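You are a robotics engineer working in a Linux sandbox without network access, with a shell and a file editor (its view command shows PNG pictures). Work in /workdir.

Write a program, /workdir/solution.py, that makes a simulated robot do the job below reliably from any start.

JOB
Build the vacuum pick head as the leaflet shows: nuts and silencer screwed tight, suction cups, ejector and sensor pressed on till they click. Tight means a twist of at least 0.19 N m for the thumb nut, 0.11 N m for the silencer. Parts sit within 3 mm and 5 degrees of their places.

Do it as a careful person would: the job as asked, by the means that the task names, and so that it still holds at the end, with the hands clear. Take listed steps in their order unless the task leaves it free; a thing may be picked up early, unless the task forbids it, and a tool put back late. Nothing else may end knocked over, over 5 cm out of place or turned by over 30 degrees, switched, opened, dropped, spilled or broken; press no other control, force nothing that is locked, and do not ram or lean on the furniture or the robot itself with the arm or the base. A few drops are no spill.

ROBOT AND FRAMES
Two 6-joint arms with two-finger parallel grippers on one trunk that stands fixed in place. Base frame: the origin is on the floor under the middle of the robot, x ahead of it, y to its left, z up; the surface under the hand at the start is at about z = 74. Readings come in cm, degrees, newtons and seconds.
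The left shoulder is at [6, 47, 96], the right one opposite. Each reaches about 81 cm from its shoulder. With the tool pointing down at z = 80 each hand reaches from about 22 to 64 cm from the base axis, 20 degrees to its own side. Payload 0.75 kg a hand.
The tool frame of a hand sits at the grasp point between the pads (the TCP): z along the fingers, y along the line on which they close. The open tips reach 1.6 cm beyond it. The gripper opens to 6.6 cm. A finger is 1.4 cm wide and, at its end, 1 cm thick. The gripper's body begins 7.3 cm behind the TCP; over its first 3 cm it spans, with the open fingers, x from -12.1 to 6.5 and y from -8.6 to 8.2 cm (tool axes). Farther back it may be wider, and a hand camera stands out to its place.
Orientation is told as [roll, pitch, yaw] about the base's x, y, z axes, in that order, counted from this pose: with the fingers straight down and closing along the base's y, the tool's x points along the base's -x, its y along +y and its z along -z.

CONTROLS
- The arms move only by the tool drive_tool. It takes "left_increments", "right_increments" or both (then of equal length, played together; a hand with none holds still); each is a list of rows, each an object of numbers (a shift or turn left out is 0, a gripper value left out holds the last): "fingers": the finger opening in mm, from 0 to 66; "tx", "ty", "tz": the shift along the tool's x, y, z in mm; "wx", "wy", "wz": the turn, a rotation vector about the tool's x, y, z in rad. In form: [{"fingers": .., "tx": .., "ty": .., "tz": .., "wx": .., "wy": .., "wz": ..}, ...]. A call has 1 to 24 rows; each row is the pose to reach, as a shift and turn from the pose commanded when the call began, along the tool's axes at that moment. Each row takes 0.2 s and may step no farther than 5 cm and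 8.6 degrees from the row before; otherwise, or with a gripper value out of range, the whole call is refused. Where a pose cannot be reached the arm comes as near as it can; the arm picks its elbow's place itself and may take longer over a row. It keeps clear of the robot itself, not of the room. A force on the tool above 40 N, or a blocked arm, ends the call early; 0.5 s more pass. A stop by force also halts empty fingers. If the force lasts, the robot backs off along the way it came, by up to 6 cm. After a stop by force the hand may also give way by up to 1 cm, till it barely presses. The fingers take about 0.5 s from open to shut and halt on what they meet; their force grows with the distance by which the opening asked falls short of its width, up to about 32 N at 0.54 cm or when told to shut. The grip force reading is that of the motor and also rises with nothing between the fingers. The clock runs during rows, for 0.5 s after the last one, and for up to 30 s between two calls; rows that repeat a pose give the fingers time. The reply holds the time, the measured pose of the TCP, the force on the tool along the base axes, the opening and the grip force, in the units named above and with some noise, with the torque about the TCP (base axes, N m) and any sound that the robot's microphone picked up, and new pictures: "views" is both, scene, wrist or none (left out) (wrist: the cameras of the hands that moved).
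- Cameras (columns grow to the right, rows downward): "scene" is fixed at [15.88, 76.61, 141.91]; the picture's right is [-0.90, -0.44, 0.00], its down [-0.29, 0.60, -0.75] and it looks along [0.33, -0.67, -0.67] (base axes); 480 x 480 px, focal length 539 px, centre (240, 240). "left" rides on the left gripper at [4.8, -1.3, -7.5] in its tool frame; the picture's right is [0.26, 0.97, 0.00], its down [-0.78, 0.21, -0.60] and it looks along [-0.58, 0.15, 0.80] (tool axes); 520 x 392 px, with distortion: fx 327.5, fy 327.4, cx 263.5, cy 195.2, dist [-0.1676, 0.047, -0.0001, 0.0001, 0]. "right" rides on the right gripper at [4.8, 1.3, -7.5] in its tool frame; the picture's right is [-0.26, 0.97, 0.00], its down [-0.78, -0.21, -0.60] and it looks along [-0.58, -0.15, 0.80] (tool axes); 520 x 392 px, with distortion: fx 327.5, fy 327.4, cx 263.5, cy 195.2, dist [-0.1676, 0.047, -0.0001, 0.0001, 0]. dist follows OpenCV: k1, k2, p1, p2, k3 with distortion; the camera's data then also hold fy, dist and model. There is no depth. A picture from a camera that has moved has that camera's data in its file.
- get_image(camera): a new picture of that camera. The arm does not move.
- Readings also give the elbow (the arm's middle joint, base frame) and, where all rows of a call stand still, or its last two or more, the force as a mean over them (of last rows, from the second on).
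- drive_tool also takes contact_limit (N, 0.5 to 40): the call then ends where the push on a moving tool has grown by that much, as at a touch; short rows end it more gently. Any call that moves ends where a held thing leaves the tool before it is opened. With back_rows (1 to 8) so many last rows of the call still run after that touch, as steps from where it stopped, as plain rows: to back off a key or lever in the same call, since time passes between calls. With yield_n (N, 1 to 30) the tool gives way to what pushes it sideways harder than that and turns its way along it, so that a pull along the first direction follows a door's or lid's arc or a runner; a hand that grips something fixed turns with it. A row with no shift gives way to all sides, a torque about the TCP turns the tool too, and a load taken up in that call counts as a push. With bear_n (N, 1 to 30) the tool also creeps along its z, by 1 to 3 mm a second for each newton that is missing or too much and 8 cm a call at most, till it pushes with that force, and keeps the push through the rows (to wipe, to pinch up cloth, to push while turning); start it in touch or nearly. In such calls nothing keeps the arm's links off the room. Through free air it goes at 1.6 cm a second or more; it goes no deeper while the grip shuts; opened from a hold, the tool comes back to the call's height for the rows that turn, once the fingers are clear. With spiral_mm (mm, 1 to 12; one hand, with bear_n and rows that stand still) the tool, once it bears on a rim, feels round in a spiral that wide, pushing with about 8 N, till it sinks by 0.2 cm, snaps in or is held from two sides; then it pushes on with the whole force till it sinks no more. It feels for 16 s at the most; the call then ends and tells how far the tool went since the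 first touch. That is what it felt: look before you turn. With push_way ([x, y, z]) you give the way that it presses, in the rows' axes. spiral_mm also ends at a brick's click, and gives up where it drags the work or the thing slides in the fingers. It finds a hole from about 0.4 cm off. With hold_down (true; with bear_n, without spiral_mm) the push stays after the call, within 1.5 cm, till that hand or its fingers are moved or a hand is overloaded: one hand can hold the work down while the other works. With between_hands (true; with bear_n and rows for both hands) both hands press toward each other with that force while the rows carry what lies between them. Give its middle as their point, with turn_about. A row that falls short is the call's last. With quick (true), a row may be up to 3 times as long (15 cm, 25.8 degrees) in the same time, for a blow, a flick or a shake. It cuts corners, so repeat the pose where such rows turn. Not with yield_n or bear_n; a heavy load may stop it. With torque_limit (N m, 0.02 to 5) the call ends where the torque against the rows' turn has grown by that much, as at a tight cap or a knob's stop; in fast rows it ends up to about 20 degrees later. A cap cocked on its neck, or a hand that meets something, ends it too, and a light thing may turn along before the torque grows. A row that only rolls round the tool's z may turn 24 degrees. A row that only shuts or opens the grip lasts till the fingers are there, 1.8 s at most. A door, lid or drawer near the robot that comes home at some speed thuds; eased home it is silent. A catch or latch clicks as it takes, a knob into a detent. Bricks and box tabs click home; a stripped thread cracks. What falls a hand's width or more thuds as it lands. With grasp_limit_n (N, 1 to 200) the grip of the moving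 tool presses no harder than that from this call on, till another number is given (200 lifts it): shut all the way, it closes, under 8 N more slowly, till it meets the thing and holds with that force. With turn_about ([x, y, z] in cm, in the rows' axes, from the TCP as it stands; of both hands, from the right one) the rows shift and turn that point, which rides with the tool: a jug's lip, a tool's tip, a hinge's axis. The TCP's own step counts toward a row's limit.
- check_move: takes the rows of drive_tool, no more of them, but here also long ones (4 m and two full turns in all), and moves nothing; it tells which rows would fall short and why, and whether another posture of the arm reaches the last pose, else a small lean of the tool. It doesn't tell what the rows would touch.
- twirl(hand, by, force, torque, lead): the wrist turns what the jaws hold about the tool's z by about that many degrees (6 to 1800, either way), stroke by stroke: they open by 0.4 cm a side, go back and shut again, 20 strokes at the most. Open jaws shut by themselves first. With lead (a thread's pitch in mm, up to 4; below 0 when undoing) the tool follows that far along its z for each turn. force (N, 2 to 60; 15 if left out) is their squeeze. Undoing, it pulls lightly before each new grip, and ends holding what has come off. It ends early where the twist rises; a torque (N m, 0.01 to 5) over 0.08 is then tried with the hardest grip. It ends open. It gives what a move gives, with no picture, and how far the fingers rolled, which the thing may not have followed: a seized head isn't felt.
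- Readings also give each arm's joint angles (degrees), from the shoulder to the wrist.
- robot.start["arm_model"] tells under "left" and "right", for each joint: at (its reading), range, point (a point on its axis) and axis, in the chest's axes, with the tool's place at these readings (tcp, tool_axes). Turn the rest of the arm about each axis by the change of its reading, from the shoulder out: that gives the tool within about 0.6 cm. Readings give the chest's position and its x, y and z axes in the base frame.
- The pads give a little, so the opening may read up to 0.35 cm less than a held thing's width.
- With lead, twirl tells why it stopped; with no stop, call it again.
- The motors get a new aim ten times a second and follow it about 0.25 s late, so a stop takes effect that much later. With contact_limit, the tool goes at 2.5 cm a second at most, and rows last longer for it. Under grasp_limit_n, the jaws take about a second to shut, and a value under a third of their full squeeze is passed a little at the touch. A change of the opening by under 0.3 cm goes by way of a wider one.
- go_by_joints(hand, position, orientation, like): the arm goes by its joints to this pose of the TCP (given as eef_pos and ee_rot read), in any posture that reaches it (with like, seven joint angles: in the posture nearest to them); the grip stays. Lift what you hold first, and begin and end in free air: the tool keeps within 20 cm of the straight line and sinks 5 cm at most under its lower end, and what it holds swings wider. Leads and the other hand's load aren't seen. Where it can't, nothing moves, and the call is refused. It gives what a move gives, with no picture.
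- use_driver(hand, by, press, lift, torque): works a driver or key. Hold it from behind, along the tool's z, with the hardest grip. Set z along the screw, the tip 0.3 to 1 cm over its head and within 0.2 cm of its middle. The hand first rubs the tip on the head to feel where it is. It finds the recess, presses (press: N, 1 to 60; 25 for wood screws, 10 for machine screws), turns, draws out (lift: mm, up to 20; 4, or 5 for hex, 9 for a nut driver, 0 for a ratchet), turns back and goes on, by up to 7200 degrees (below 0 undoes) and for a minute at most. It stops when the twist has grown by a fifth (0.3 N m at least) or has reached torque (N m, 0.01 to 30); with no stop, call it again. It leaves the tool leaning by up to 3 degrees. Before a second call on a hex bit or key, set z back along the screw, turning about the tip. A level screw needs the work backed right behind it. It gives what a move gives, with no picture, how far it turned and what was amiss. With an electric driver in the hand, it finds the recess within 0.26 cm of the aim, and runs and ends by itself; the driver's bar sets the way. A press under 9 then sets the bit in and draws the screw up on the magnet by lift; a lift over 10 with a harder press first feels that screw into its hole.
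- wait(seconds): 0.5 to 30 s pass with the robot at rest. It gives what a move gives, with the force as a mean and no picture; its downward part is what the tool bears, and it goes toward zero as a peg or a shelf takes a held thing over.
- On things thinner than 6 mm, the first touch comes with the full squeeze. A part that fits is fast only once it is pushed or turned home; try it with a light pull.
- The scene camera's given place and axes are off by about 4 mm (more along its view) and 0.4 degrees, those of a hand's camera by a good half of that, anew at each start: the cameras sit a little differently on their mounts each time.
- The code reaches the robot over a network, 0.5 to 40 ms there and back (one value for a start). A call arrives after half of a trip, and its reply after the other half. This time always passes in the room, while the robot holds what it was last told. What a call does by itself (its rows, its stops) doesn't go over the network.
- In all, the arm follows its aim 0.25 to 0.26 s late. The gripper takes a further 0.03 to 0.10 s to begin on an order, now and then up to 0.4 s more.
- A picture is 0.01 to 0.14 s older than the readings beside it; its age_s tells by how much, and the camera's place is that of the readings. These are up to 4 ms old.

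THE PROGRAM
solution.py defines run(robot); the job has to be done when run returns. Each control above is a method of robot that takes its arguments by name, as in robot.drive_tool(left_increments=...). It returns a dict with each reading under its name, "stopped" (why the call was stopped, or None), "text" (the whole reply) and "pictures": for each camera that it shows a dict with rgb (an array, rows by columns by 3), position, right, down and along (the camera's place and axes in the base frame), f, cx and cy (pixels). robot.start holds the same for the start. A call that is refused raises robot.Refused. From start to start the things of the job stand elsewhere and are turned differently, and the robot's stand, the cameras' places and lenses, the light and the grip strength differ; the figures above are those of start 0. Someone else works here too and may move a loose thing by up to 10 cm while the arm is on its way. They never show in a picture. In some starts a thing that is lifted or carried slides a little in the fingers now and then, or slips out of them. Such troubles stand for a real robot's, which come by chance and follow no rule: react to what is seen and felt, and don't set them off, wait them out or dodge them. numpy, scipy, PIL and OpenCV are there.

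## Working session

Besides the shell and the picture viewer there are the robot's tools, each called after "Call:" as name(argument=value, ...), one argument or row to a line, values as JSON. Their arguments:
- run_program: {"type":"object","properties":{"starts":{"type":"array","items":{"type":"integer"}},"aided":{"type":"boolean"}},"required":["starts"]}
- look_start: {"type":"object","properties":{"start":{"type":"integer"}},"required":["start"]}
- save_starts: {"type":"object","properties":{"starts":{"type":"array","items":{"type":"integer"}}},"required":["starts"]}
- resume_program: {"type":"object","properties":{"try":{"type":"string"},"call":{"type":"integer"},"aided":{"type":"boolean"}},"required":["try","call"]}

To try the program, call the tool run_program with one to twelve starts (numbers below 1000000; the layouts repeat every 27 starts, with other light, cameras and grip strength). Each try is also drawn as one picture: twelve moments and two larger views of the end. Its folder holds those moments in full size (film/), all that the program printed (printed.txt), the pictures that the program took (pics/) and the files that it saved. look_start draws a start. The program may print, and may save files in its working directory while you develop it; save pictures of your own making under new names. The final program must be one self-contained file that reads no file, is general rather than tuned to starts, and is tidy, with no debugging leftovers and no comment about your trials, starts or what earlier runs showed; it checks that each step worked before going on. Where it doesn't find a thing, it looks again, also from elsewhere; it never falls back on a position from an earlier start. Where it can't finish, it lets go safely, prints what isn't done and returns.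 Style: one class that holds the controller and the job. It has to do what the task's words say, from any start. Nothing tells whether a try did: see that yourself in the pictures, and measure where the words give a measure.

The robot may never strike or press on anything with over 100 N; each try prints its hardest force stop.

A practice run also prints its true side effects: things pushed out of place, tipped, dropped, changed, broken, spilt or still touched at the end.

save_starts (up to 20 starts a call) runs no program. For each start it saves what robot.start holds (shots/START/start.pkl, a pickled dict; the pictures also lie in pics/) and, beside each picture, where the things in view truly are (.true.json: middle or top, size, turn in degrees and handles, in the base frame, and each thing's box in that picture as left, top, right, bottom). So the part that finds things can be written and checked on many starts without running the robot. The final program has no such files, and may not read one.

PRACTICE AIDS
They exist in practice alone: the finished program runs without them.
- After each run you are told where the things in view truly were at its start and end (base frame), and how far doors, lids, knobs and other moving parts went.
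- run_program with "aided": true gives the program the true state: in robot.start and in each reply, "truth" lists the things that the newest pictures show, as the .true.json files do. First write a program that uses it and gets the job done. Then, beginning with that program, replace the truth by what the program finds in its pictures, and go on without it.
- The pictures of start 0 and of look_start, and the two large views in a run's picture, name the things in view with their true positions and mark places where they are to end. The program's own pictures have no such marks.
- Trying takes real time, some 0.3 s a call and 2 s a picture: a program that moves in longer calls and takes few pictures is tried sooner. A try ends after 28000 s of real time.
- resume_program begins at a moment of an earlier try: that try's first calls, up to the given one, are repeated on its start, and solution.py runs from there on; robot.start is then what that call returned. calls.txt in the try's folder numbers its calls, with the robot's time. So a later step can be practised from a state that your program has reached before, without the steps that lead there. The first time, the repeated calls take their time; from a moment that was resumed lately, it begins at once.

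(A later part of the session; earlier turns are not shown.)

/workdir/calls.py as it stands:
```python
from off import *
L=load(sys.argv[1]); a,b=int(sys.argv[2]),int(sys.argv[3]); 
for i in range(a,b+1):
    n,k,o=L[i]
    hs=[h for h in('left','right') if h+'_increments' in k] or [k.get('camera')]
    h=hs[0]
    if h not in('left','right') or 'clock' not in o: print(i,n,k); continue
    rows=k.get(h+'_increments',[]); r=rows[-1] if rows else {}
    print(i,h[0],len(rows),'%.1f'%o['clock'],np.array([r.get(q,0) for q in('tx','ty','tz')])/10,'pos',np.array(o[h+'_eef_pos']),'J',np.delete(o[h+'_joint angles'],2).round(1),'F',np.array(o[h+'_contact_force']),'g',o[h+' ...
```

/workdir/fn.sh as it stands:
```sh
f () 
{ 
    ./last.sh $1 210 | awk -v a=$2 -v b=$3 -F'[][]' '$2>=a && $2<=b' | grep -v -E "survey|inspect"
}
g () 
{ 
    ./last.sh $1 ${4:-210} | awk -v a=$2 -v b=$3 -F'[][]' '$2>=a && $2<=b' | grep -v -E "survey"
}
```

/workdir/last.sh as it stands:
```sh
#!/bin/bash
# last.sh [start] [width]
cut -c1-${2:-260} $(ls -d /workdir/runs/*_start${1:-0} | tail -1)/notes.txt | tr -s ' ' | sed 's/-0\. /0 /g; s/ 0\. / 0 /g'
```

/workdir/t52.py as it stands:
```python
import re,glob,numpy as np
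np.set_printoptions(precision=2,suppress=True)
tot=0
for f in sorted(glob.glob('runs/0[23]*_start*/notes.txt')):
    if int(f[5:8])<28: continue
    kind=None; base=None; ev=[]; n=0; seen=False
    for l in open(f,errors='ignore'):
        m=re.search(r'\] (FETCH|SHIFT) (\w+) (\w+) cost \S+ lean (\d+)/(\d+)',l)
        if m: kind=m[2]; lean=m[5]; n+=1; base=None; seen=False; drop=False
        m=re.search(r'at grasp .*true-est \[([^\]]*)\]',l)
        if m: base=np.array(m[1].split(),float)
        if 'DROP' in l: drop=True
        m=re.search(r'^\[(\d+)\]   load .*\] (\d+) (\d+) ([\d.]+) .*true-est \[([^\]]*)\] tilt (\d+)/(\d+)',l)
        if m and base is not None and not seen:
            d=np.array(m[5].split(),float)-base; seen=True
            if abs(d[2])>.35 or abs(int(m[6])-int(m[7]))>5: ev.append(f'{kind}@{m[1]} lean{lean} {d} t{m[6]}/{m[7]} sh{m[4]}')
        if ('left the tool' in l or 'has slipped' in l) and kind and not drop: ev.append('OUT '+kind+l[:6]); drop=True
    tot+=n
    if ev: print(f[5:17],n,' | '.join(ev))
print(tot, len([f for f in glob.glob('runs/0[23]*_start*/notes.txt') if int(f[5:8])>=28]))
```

```bash
cd /workdir; . ./fn.sh; grep -a -B3 -A1 -E "^\[426\] STOP" runs/028_start23/notes.txt | cut -c1-170; grep -a -B3 -A1 -E "^\[222\] STOP" runs/028_start3/notes.txt | cut -c1-170; echo; g 207 215 230 170; python3 calls.py runs/034_start207 225 229; grep -a -E "DROP" runs/034_start207/notes.txt; grep -a -c "SLID" runs/0{29,30,31,34}_start*/notes.txt | grep -v ":0" | tr '\n' ' '; grep -a -h "SLID" -B1 runs/0{29,30,31,34}_start*/notes.txt | grep -a " load" | cut -c1-150 | tr -s ' '
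```

```text
[422]   sight nut [ 0.   0.  -0.1] 0.2 94 0.94
[422]   at grasp [ 0.04 -0.01  0.01] true-est [-0.83 -0.24 -0.11] tilt 0/0
[423]   shut 2.39 2.5
[426] STOP drive_tool stopped in row 3 (right hand): the held thing left the tool; the commanded pose is now the measured one
[426] SETBACK the arm was stopped on its way: stopped in row 3 (right hand): the held thing left the tool; the commanded pose is now the measured one
[218]   sight strip [ 0.   -0.03  0.05] 0.2 141 1.0
[218]   at grasp [-0.1  -0.01 -0.06] true-est [-0.11  0.21 -0.01] tilt 0/0
[219]   shut 2.69 2.8
[222] STOP drive_tool stopped in row 9 (right hand): the held thing left the tool; the commanded pose is now the measured one
[222] SETBACK the arm was stopped on its way: stopped in row 9 (right hand): the held thing left the tool; the commanded pose is now the measured one

[217] body [-0.15 -0.04 -0.01] 457 0.93
[217] sits stem [ 0 -0.02 0.04] 0.93 96 true [ 2.52 -2.89 4. ] tilt 0 yaw 9
[217] CK 2 clock 375.3 cpu 91
[221] inspect stem [35.24 38.03 76.61] ste(35,38,0.1 m0.94)
[221] FETCH stem left cost 4.1 lean 38/37 grip [0.2 0.35 4.47] -> seat
[223] sight stem [-0.03 -0.18 -0.05] 0.1 118 0.94
[226] sight stem [-0.01 0.03 0.02] 0.1 109 0.88
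[226] at grasp [-0.01 0.07 0.09] true-est [-0.89 0.22 -0.07] tilt 0/0
[227] shut 1.04 1.2
[228] held stem 0.9 60
[229] SETBACK the stem has slipped 
[230] STOP drive_tool stopped in row 1 (left hand): the held thing left the tool; the commanded pose is now the measured one
225 l 4 393.6 [0.07 0.09 2.03] pos [34.61 37.97 78.9 ] J [  -2.7   28.2  119.4   35.5   63.  -147.4] F [2.7 1.  2.8] g 2.54  
226 get_image {'camera': 'left'}
227 l 2 394.8 [0. 0. 0.] pos [34.51 37.93 78.84] J [  -2.7   28.2  119.6   35.7   62.8 -147.7] F [3.2 1.8 4.2] g 1.04  
228 get_image {'camera': 'left'}
229 l 4 396.2 [-2.48  0.35 -3.66] pos [34.4  37.94 82.23] J [  -2.7   22.8  119.7   34.1   67.5 -144.2] F [-1.3 -0.6 -5.3] g 0.0  
[672] DROP ejector [36.44 -0.75 80.61] 7 9 on body [-5.34  3.31 10.28]
[824] DROP cup [57.35 16.03 77.67] 0 13 on body [ 5.17 27.79  6.2 ]
runs/031_start162/notes.txt:2 runs/031_start164/notes.txt:3 runs/031_start165/notes.txt:1 runs/031_start168/notes.txt:1 runs/031_start184/notes.txt:2 runs/031_start187/notes.txt:3 runs/034_start165/notes.txt:2 runs/034_start169/notes.txt:1 runs/034_start172/notes.txt:1 runs/034_start184/notes.txt:1 runs/034_start201/notes.txt:1 runs/034_start202/notes.txt:7 runs/034_start204/notes.txt:8 runs/034_start206/notes.txt:2 runs/034_start207/notes.txt:1 [183] load -0.03 [ 0.01 -0.01 0.23] 20 10 0.95 (20, 20) H [0.01 0. 3.82] true-est [-0.39 0.06 0.05] tilt 1/1
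[499] load 0.01 [-0. 0.03 0.01] 103 84 0.91 (103, 104) H [1.69 0. 2.83] true-est [-0.31 0.03 -0.16] tilt 1/1
[184] load 0.01 [-0.11 0.01 0.25] 23 14 0.88 (23, 21) H [ 0.09 -0. 3.69] true-est [-0.61 0.12 0.04] tilt 0/0
[727] load -0.06 [ 0.18 0.02 -0.3 ] 102 46 0.92 (102, 99) H [ 2.5 -0. 2.89] true-est [-0.35 -0.13 -0.03] tilt 4/0
[750] load 0.04 [ 0.09 -0.02 0.16] 112 42 0.97 (112, 114) H [ 0.14 -0. 3.41] true-est [-0.65 0.11 -0.4 ] tilt 1/0
[144] load 0.02 [ 0.17 -0.01 0.24] 40 23 0.95 (40, 44) H [1.18 0. 3.82] true-est [-0.33 0.37 -0. ] tilt 1/0
[655] load 0.02 [ 0.02 -0. -0.02] 80 66 0.86 (80, 81) H [-0.08 -0. 3.17] true-est [0.34 0.57 0.04] tilt 2/0
[143] load -0.01 [0.08 0.01 0.06] 16 10 0.8 (16, 16) H [-0.06 0. 3.66] true-est [-0.11 -0.3 -0.01] tilt 1/0
[527] load 0.01 [ 0.13 0.04 -0.23] 59 47 0.76 (59, 63) H [0. 0. 2.25] true-est [-0.1 -0.42 0.06] tilt 180/0
[220] load 0.0 [-0.03 -0.01 0.45] 22 7 0.92 (22, 23) H [0.42 0. 3.56] true-est [-0.04 0.27 -0.03] tilt 1/0
[306] load 0.01 [-0.05 0. -0.28] 47 34 0.64 (47, 47) H [2.76 0. 3.22] true-est [-0.01 0.34 -0.14] tilt 3/1
[335] load -0.21 [-0.44 0.04 -0.11] 110 65 0.99 (110, 110) H [-2.04 -0. 1.84] true-est [0.26 0.41 1.26] tilt 1/0
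[81] load -0.01 [ 0.05 -0. 0.1 ] 15 5 0.75 (15, 17) H [-0.01 -0. 3.54] true-est [-0.16 0.24 0.01] tilt 0/0
[144] load 0.02 [ 0.17 -0.01 0.22] 41 24 0.98 (41, 44) H [1.21 0. 3.84] true-est [-0.25 0.43 -0.08] tilt 1/1
[623] load -0.01 [ 0.04 -0.01 0.03] 62 37 0.97 (62, 60) H [-0.8 -0. 2.28] true-est [-0.47 -0.36 -0.03] tilt 1/0
[240] load -2.77 [-0.03 -0.04 0.21] 92 61 0.98 (66, 92) H [4.32 0. 2.4 ] true-est [-0.01 -0.44 -0.11] tilt 2/0
[115] load -0.01 [-0.04 -0. 0.29] 18 10 0.9 (18, 19) H [-0.04 -0. 3.88] true-est [-0.07 -0.28 0.06] tilt 1/0
[177] load -0.02 [ 0.04 -0.01 0.13] 46 30 0.96 (46, 46) H [ 1.26 -0. 3.81] true-est [ 0.63 -0.14 -0.21] tilt 1/0
[188] load -0.01 [ 0.57 0. -0.38] 29 4 0.45 (29, 26) H [ 1.58 -0. 3.68] true-est [ 0.12 0.41 -1.35] tilt 2/1
[257] load -0.0 [ 0.32 -0.02 -0.49] 28 13 0.52 (28, 29) H [1.56 0. 3.66] true-est [ 0.14 0.42 -0.81] tilt 1/0
[265] load -0.01 [ 0.1 0.03 -0.51] 23 14 0.42 (23, 27) H [1.8 0.02 3.17] true-est [ 0.18 -0.15 -1.21] tilt 5/1
[381] load 0.0 [ 0.14 0.04 -0.04] 33 14 0.82 (33, 35) H [-3.19 0. 0.84] true-est [-0.01 0.31 -0.03] tilt 99/97
[405] load -0.04 [ 0.11 0. -0. ] 39 26 0.89 (39, 41) H [-1.94 -0. 2.91] true-est [0.17 0.37 0.05] tilt 3/0
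[483] load -0.02 [0.01 0. 0.35] 108 22 0.99 (108, 111) H [-0.03 0. 1.63] true-est [ 0.11 0.37 -0.21] tilt 1/1
[696] load 7.02 [ 0.17 -0.01 -0.38] 86 51 0.88 (70, 86) H [0.2 0. 0.86] true-est [0.09 0.31 0.39] tilt 162/152
[186] load 0.02 [ 0.04 -0.02 0.43] 21 3 0.66 (21, 14) H [-0.03 -0. 3.8 ] true-est [-0.28 -0.05 0.43] tilt 7/3
[293] load 0.0 [-0.08 0. 0.05] 14 8 0.7 (14, 14) H [-1.66 0. 3.31] true-est [-0.1 -0.2 -0.05] tilt 0/0
[367] load 0.01 [ 0.11 -0.01 0.23] 16 6 0.67 (16, 14) H [0.01 0. 3.78] true-est [-0.22 -0.03 0.39] tilt 7/3
[433] load 0.0 [ 0.09 -0. 0.25] 12 3 0.57 (12, 13) H [-0.07 -0. 3.59] true-est [-0.24 -0.1 0.23] tilt 8/3
[499] load 0.01 [0.17 0.01 0.03] 10 3 0.5 (10, 13) H [-0.05 0. 3.7 ] true-est [-0.21 -0.04 0.29] tilt 7/3
[560] load 0.02 [-0.17 -0.04 1.02] 19 1 0.7 (19, 10) H [-0.17 -0. 3.65] true-est [-0.01 -0.14 0.12] tilt 0/0
[709] load -0.01 [ 0.37 0.01 -0.61] 24 13 0.59 (24, 23) H [0.05 0. 4.36] true-est [-0.29 -0.04 1.21] tilt 10/1
[726] load 0.01 [ 0.05 0.01 -0.39] 30 20 0.79 (30, 30) H [0.41 0.01 3.74] true-est [ 0.19 -0.16 0.57] tilt 9/1
[169] load -13.33 [-0.29 0.01 0.33] 36 18 0.97 (19, 36) H [1.17 0. 3.88] true-est [-0.97 -0.06 -0.04] tilt 1/1
[614] load -1.7 [ 0.1 0.03 -0.37] 79 61 0.84 (64, 79) H [ 1.47 -0. 3.01] true-est [-0.99 0.02 -0.07] tilt 2/0
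[290] load 0.0 [ 0.05 -0.01 0.04] 66 48 0.97 (66, 68) H [2.38 0. 3.86] true-est [-0.9 0.24 -0.01] tilt 2/0
```

```bash
cd /workdir; . ./fn.sh; g 206 160 172 150| grep -v "  body"; echo ...; g 206 604 690 150 | grep -v "  body"; echo; g 162 570 640 150 | grep -v "  body" | head -24
```

```text
[160] sight stem [ 0.04 -0.06 -0.07] 0.3 103 0.9
[164] sight stem [ 0.01 -0.02 -0.04] 0.1 96 0.77
[164] at grasp [ 0.03 -0.08 -0.01] true-est [-1. -0.11 -0.03] tilt 0/0
[165] shut 1.06 1.2
[166] held stem 0.67 22
[169] load -13.33 [-0.29 0.01 0.33] 36 18 0.97 (19, 36) H [1.17 0 3.88] true-est [-0.97 -0.06 -0.04] tilt 1/1
[169] SLID to [0.78 0.03 3.86] True
[169] body [ 0.14 -0.1 0.01] 158 0.96
[169] SETBACK a pose is out of reach 
[171] load -0.02 [-0.06 0.01 0.19] 36 36 0.97 (36, 37) H [0.78 0.03 3.86] true-est [-0.73 -0.5 -0.11] tilt 1/18
...
[604] sight sensor [ 0.03 0.04 -0.04] 4.1 132 0.86
[608] sight sensor [-0.04 -0.02 -0.07] 1.3 81 0.73
[608] at grasp [ 0.21 0.05 -0.16] true-est [-0.95 -0.05 0.01] tilt 90/88
[609] shut 2.09 2.2
[610] held sensor 0.8 78
[614] load -1.7 [ 0.1 0.03 -0.37] 79 61 0.84 (64, 79) H [ 1.47 0 3.01] true-est [-0.99 0.02 -0.07] tilt 2/0
[614] SLID to [1.73 0.04 2.82] True
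[614] body [ 0.08 -0.03 0.04] 157 0.89
[622] peck sensor [-0.01 -0.04 0.27] -0.16 [ 0.01 -0.04 -0.19] TRUE [0 0.15 -0.19] False
[628] peck sensor [-0.01 -0.01 0.39] -0.13 [ 0.01 -0.21 -0.6 ] TRUE [-0.13 -0.17 -0.61] True
[635] pressed 22 0.06 
[638] load 0.0 [-0.03 -0.02 0.02] 72 68 0.77 (72, 73) H [1.73 0.04 2.82] true-est [-0.98 0.08 0.06] tilt 7/0
[638] body [-0.2 0.1 -0.01] 228 0.89
[644] peck sensor [0.03 0.02 0.35] -0.18 [ 0.1 0.02 -0.19] TRUE [ 0.04 0.17 -0.14] False
[652] peck sensor [ 0 -0.05 0.19] -0.16 [-0.02 -0.1 -0.18] TRUE [-0.2 0.16 -0.13] False
[656] peck sensor [-0.02 0.07 0.43] -0.21 [-0.17 -0.16 -0.74] TRUE [-0.14 -0.16 -0.7 ] True
[663] pressed 22 0.05 
[666] load -0.0 [-0.03 -0.02 0.02] 75 71 0.81 (75, 77) H [1.73 0.04 2.82] true-est [-0.92 0.05 0.03] tilt 7/0
[666] body [-0.02 0.05 -0.01] 224 0.88
[675] peck sensor [-0.06 0.02 0.61] -0.18 [-0.1 -0.29 -0.8 ] TRUE [-0.11 -0.26 -0.79] True
[682] pressed 22 0.04 
[683] SETBACK the sensor does not go home 
[685] load 0.01 [-0.05 -0.02 0.03] 75 71 0.81 (75, 76) H [1.73 0.04 2.82] true-est [-0.98 0.08 0.09] tilt 7/0
[687] load -0.05 [-0.02 0 0.01] 69 76 0.74 (69, 72) H [1.73 0.04 2.82] true-est [-1. 0.07 0.11] tilt 7/0

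[574] shut 2.37 2.5
[577] tighten -36 0.18 0.02 
[582] body [-0.76 0.15 0.21] 557 0.95
[582] sits silencer [-0.04 0.03 0.02] 0.89 137 true [0.02 3.28 4. ] tilt 0 yaw 10
[582] CK 7 clock 891.4 cpu 101
[587] inspect ejector [55.29 -5.86 75.63] eje(55,-6,0.0 m0.92)
[587] FETCH ejector right cost 2.5 lean 23/22 grip [-0.24 -0.41 3.55] -> seat
[589] sight ejector [-0.12 0.01 -0.05] 0.0 48 0.7
[593] sight ejector [ 0.06 0.08 -0.13] 0.0 49 0.73
[593] at grasp [-0.06 0.05 -0.04] true-est [-0.17 -0.05 0.15] tilt 0/0
[594] shut 1.8 1.9
[595] held ejector 0.97 39
[597] DROP ejector [43.23 -0.87 87.15] 8 15 on body [-4.4 -1.57 16.7 ]
[599] SETBACK the ejector has slipped 
[624] body [-0.08 -0.09 -0.06] 965 0.85
[626] body [-0.02 -0.01 0.09] 537 0.93
[626] sits ejector [-0.02 0 0.71] 0.18 12 true [-2.53 -0.13 1.5 ] tilt 90 yaw 78
[628] body [ 0.05 -0.03 -0.05] 975 0.9
[628] sits ejector [-0.03 0 0.65] 0.08 10 true [-2.53 -0.13 1.5 ] tilt 90 yaw 78
[630] body [0.04 0.04 0 ] 1414 0.89
[630] sits ejector [-0.01 0.02 0.57] 0.13 26 true [-2.53 -0.13 1.5 ] tilt 90 yaw 78
[634] inspect ejector [42.4 0.66 75.55] eje(42,1,1.6 t91 m0.80)
[634] SHIFT ejector left cost 15.6 lean 90/1 grip [0. 1.25 1.6 ] -> [35.13 21.13 74.95] 0.0
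[636] sight ejector [ 0.03 -0.01 -0.03] 0.9 85 0.9
```

```bash
cd /workdir; . ./fn.sh; g 204 128 370 150 | grep -v -E "  body|  load|  held|  shut|sight" | head -48; echo; g 171 173 425 150 | grep -E "inspect|SHIFT|FETCH|SETB|grasp"
```

```text
[128] DROP stem [40.39 18.61 81.01] 10 12 on body [-2.23 -2.74 10.74]
[130] SETBACK the stem has slipped 
[155] body [ 0.16 0.1 -0.04] 1029 0.83
[157] body [-0.39 -0.02 0.05] 417 0.88
[157] sits stem [ 0.07 -0.04 0.32] 0.2 22 true [-4. -2.94 3.3 ] tilt 92 yaw 267
[159] body [ 0.02 0.01 -0.02] 817 0.86
[159] sits stem [0.05 0.04 0.54] 0.23 49 true [-4. -2.94 3.3 ] tilt 92 yaw 267
[162] body [ 0.04 -0.01 0.01] 1252 0.88
[162] sits stem [0.17 0.08 0.42] 0.27 86 true [-4. -2.94 3.3 ] tilt 92 yaw 267
[168] inspect stem [48.1 39.52 77.19] ste(48,40,0.8 m0.82) cup(54,45,1.2 t89 m0.78)
[168] FETCH stem left cost 0.3 lean 0/0 grip [0. 0 3.7] -> seat
[173] at grasp [ 0.03 0.02 -0.1 ] true-est [-0.13 -0.31 -0.02] tilt 0/1
[174] shut 1.07 1.2
[175] held stem 0.9 18
[178] load -0.01 [ 0.02 0 -0.1 ] 13 15 0.65 (13, 9) H [-0.03 0 3.8 ] true-est [-0.23 -0.06 0.12] tilt 1/0
[178] body [ 0.03 0 0.05] 112 0.81
[184] SETBACK the hand did not get to its place 
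[186] load 0.02 [ 0.04 -0.02 0.43] 21 3 0.66 (21, 14) H [-0.03 0 3.8 ] true-est [-0.28 -0.05 0.43] tilt 7/3
[186] SLID to [ 0.07 -0.01 3.81] True
[188] load 0.01 [-0.01 0 -0.01] 17 18 0.55 (17, 18) H [ 0.07 -0.01 3.81] true-est [ 0.03 -0.19 0.39] tilt 7/0
[192] placed [-0.1 0.15 -0.2 ] [38. 34. 74.]
[223] body [ 0.18 -0.06 -0.07] 803 0.83
[226] body [-0.05 0 0.04] 304 0.94
[226] sits stem [0.13 0.07 1. ] 0.21 23 true [-4. -2.84 3.2 ] tilt 92 yaw 261
[228] body [-0.02 0 -0.02] 703 0.94
[228] sits stem [-0.1 0.09 0.47] 0.23 46 true [-4. -2.84 3.2 ] tilt 92 yaw 261
[230] body [ 0.01 0.02 -0.01] 1139 0.91
[230] sits stem [-0.01 0.11 1.19] 0.24 88 true [-4. -2.84 3.2 ] tilt 92 yaw 261
[234] inspect stem [37.53 34.25 76.6 ] cup(29,35,0.1 m0.97) ste(38,34,0.1 m0.96)
[234] FETCH stem left cost 0.3 lean 0/0 grip [0. 0 3.7] -> seat
[239] at grasp [ 0.05 -0.08 0.03] true-est [-0.13 -0.2 0 ] tilt 0/0
[240] shut 1.08 1.2
[241] held stem 0.9 18
[243] DROP stem [41.73 21.98 85.02] 4 9 on body [-1.47 0.96 14.65]
[244] SOUND ['heard: thud']
[245] SETBACK the stem has slipped 
[270] body [ 0.17 0.01 -0.04] 994 0.77
[273] body [-0.14 -0.06 0.07] 441 0.93
[273] sits stem [-0.01 -0.03 0.49] 0.3 30 true [-3.91 -2.64 3.2 ] tilt 92 yaw 249
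[275] body [0 0.03 0 ] 926 0.91
[275] sits stem [-0.04 -0.05 -0.07] 0.25 49 true [-3.91 -2.64 3.2 ] tilt 92 yaw 249
[277] body [ 0.01 0 0 ] 1295 0.91
[277] sits stem [-0.04 -0.02 -0.11] 0.25 62 true [-3.91 -2.64 3.2 ] tilt 92 yaw 249
[281] inspect stem [61.97 8.22 76.48] ste(62,8,0.1 m0.95)
[281] FETCH stem left cost 2.3 lean 30/30 grip [-0.24 0.06 3.63] -> seat
[287] at grasp [ 0.06 0.05 -0.03] true-est [-0.29 -0.43 -0.06] tilt 0/1
[288] shut 1.07 1.2
[289] held stem 0.7 14

[173] SETBACK the stem has slipped 
[211] inspect stem [45.4 3.88 76.69] ste(46,8,-0.0 m0.98) ste(45,4,0.0 m0.98)
[211] FETCH stem right cost 1.5 lean 23/22 grip [-0.17 -0.1 3.66] -> seat
[221] at grasp [0.05 0.04 0.09] true-est [ 0.61 -0.31 -0.04] tilt 0/0
[244] inspect stem [46.37 7.81 76.59] ste(46,8,0.1 m0.99) cup(59,9,-0.0 m0.96)
[244] FETCH stem right cost 2.3 lean 30/30 grip [-0.23 -0.39 3.98] -> seat
[253] at grasp [-0.02 -0.06 0.16] true-est [ 0.63 -0.45 -0.15] tilt 0/0
[278] inspect stem [ 45.95 -14.61 75.06] ste(46,-14,1.8 t97 m0.68)
[278] SHIFT stem right cost 16.1 lean 95/2 grip [0.44 1.24 2.45] -> [35.78 1.82 75.12] -0.1
[285] SETBACK the hand did not get to its place 
[318] inspect stem [ 45.84 -14.42 75.28] ste(46,-14,1.6 t94 m0.52)
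[318] SHIFT stem right cost 15.9 lean 96/15 grip [0.32 1.2 2.47] -> [35.78 1.82 75.12] -0.1
[325] SETBACK the hand did not get to its place 
[358] inspect stem [ 45.83 -14.38 75.43] ste(46,-14,1.9 t98 m0.65)
[358] SHIFT stem right cost 16.3 lean 95/3 grip [0.44 1.24 2.45] -> [35.78 1.82 75.12] -0.1
[365] SETBACK the hand did not get to its place 
[398] inspect stem [ 44.28 -13.81 77.21] ste(46,-14,1.8 t97 m0.62)
[398] SHIFT stem right cost 16.3 lean 95/2 grip [0.44 1.24 2.45] -> [35.78 1.82 75.12] -0.1
[404] at grasp [0. 0.06 0.11] true-est [ 0.58 -0.25 -0.13] tilt 97/99
[420] inspect stem [ 45.82 -14.45 75.53] 
[420] SETBACK the stem is not where it was 
```

```bash
cd /workdir && ls && wc -l src/* solution.py && diff -rq src old/src_034
```

```text
__pycache__
an1.py
an2.py
brief.sh
build.sh
calls.py
cc.py
ds.py
ed.py
exp.py
fn.sh
geo.py
lag.py
last.sh
m_body.py
m_fing.py
maps.py
meas.py
off.py
old
pics
pics.py
pk.py
rp.py
runs
shots
show.py
solution.py
src
start0
sv.py
t1.py
t10.py
t11.py
t12.py
t13.py
t14.py
t15.py
t16.py
t17.py
t18.py
t19.py
t2.py
t20.py
t21.py
t22.py
t23.py
t24.py
t25.py
t26.py
t27.py
t28.py
t29.py
t3.py
t30.py
t31.py
t32.py
t33.py
t34.py
t35.py
t36.py
t37.py
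t38.py
t39.py
t4.py
t40.py
t41.py
t42.py
t43.py
t44.py
t45.py
t46.py
t47.py
t48.py
t49.py
t5.py
t50.py
t51.py
t52.py
t6.py
t7.py
t8.py
t9.py
tau.py
tmp
tr.py
track.py
   175 src/a_base.py
   194 src/b_vision.py
   494 src/c_parts.py
   338 src/c_scene.py
   519 src/d_ctrl.py
   283 src/e_plan.py
   548 src/f_job.py
    23 src/x_drop.py
    17 src/x_probe.py
    90 src/z_dev.py
  2514 solution.py
  5195 total
```

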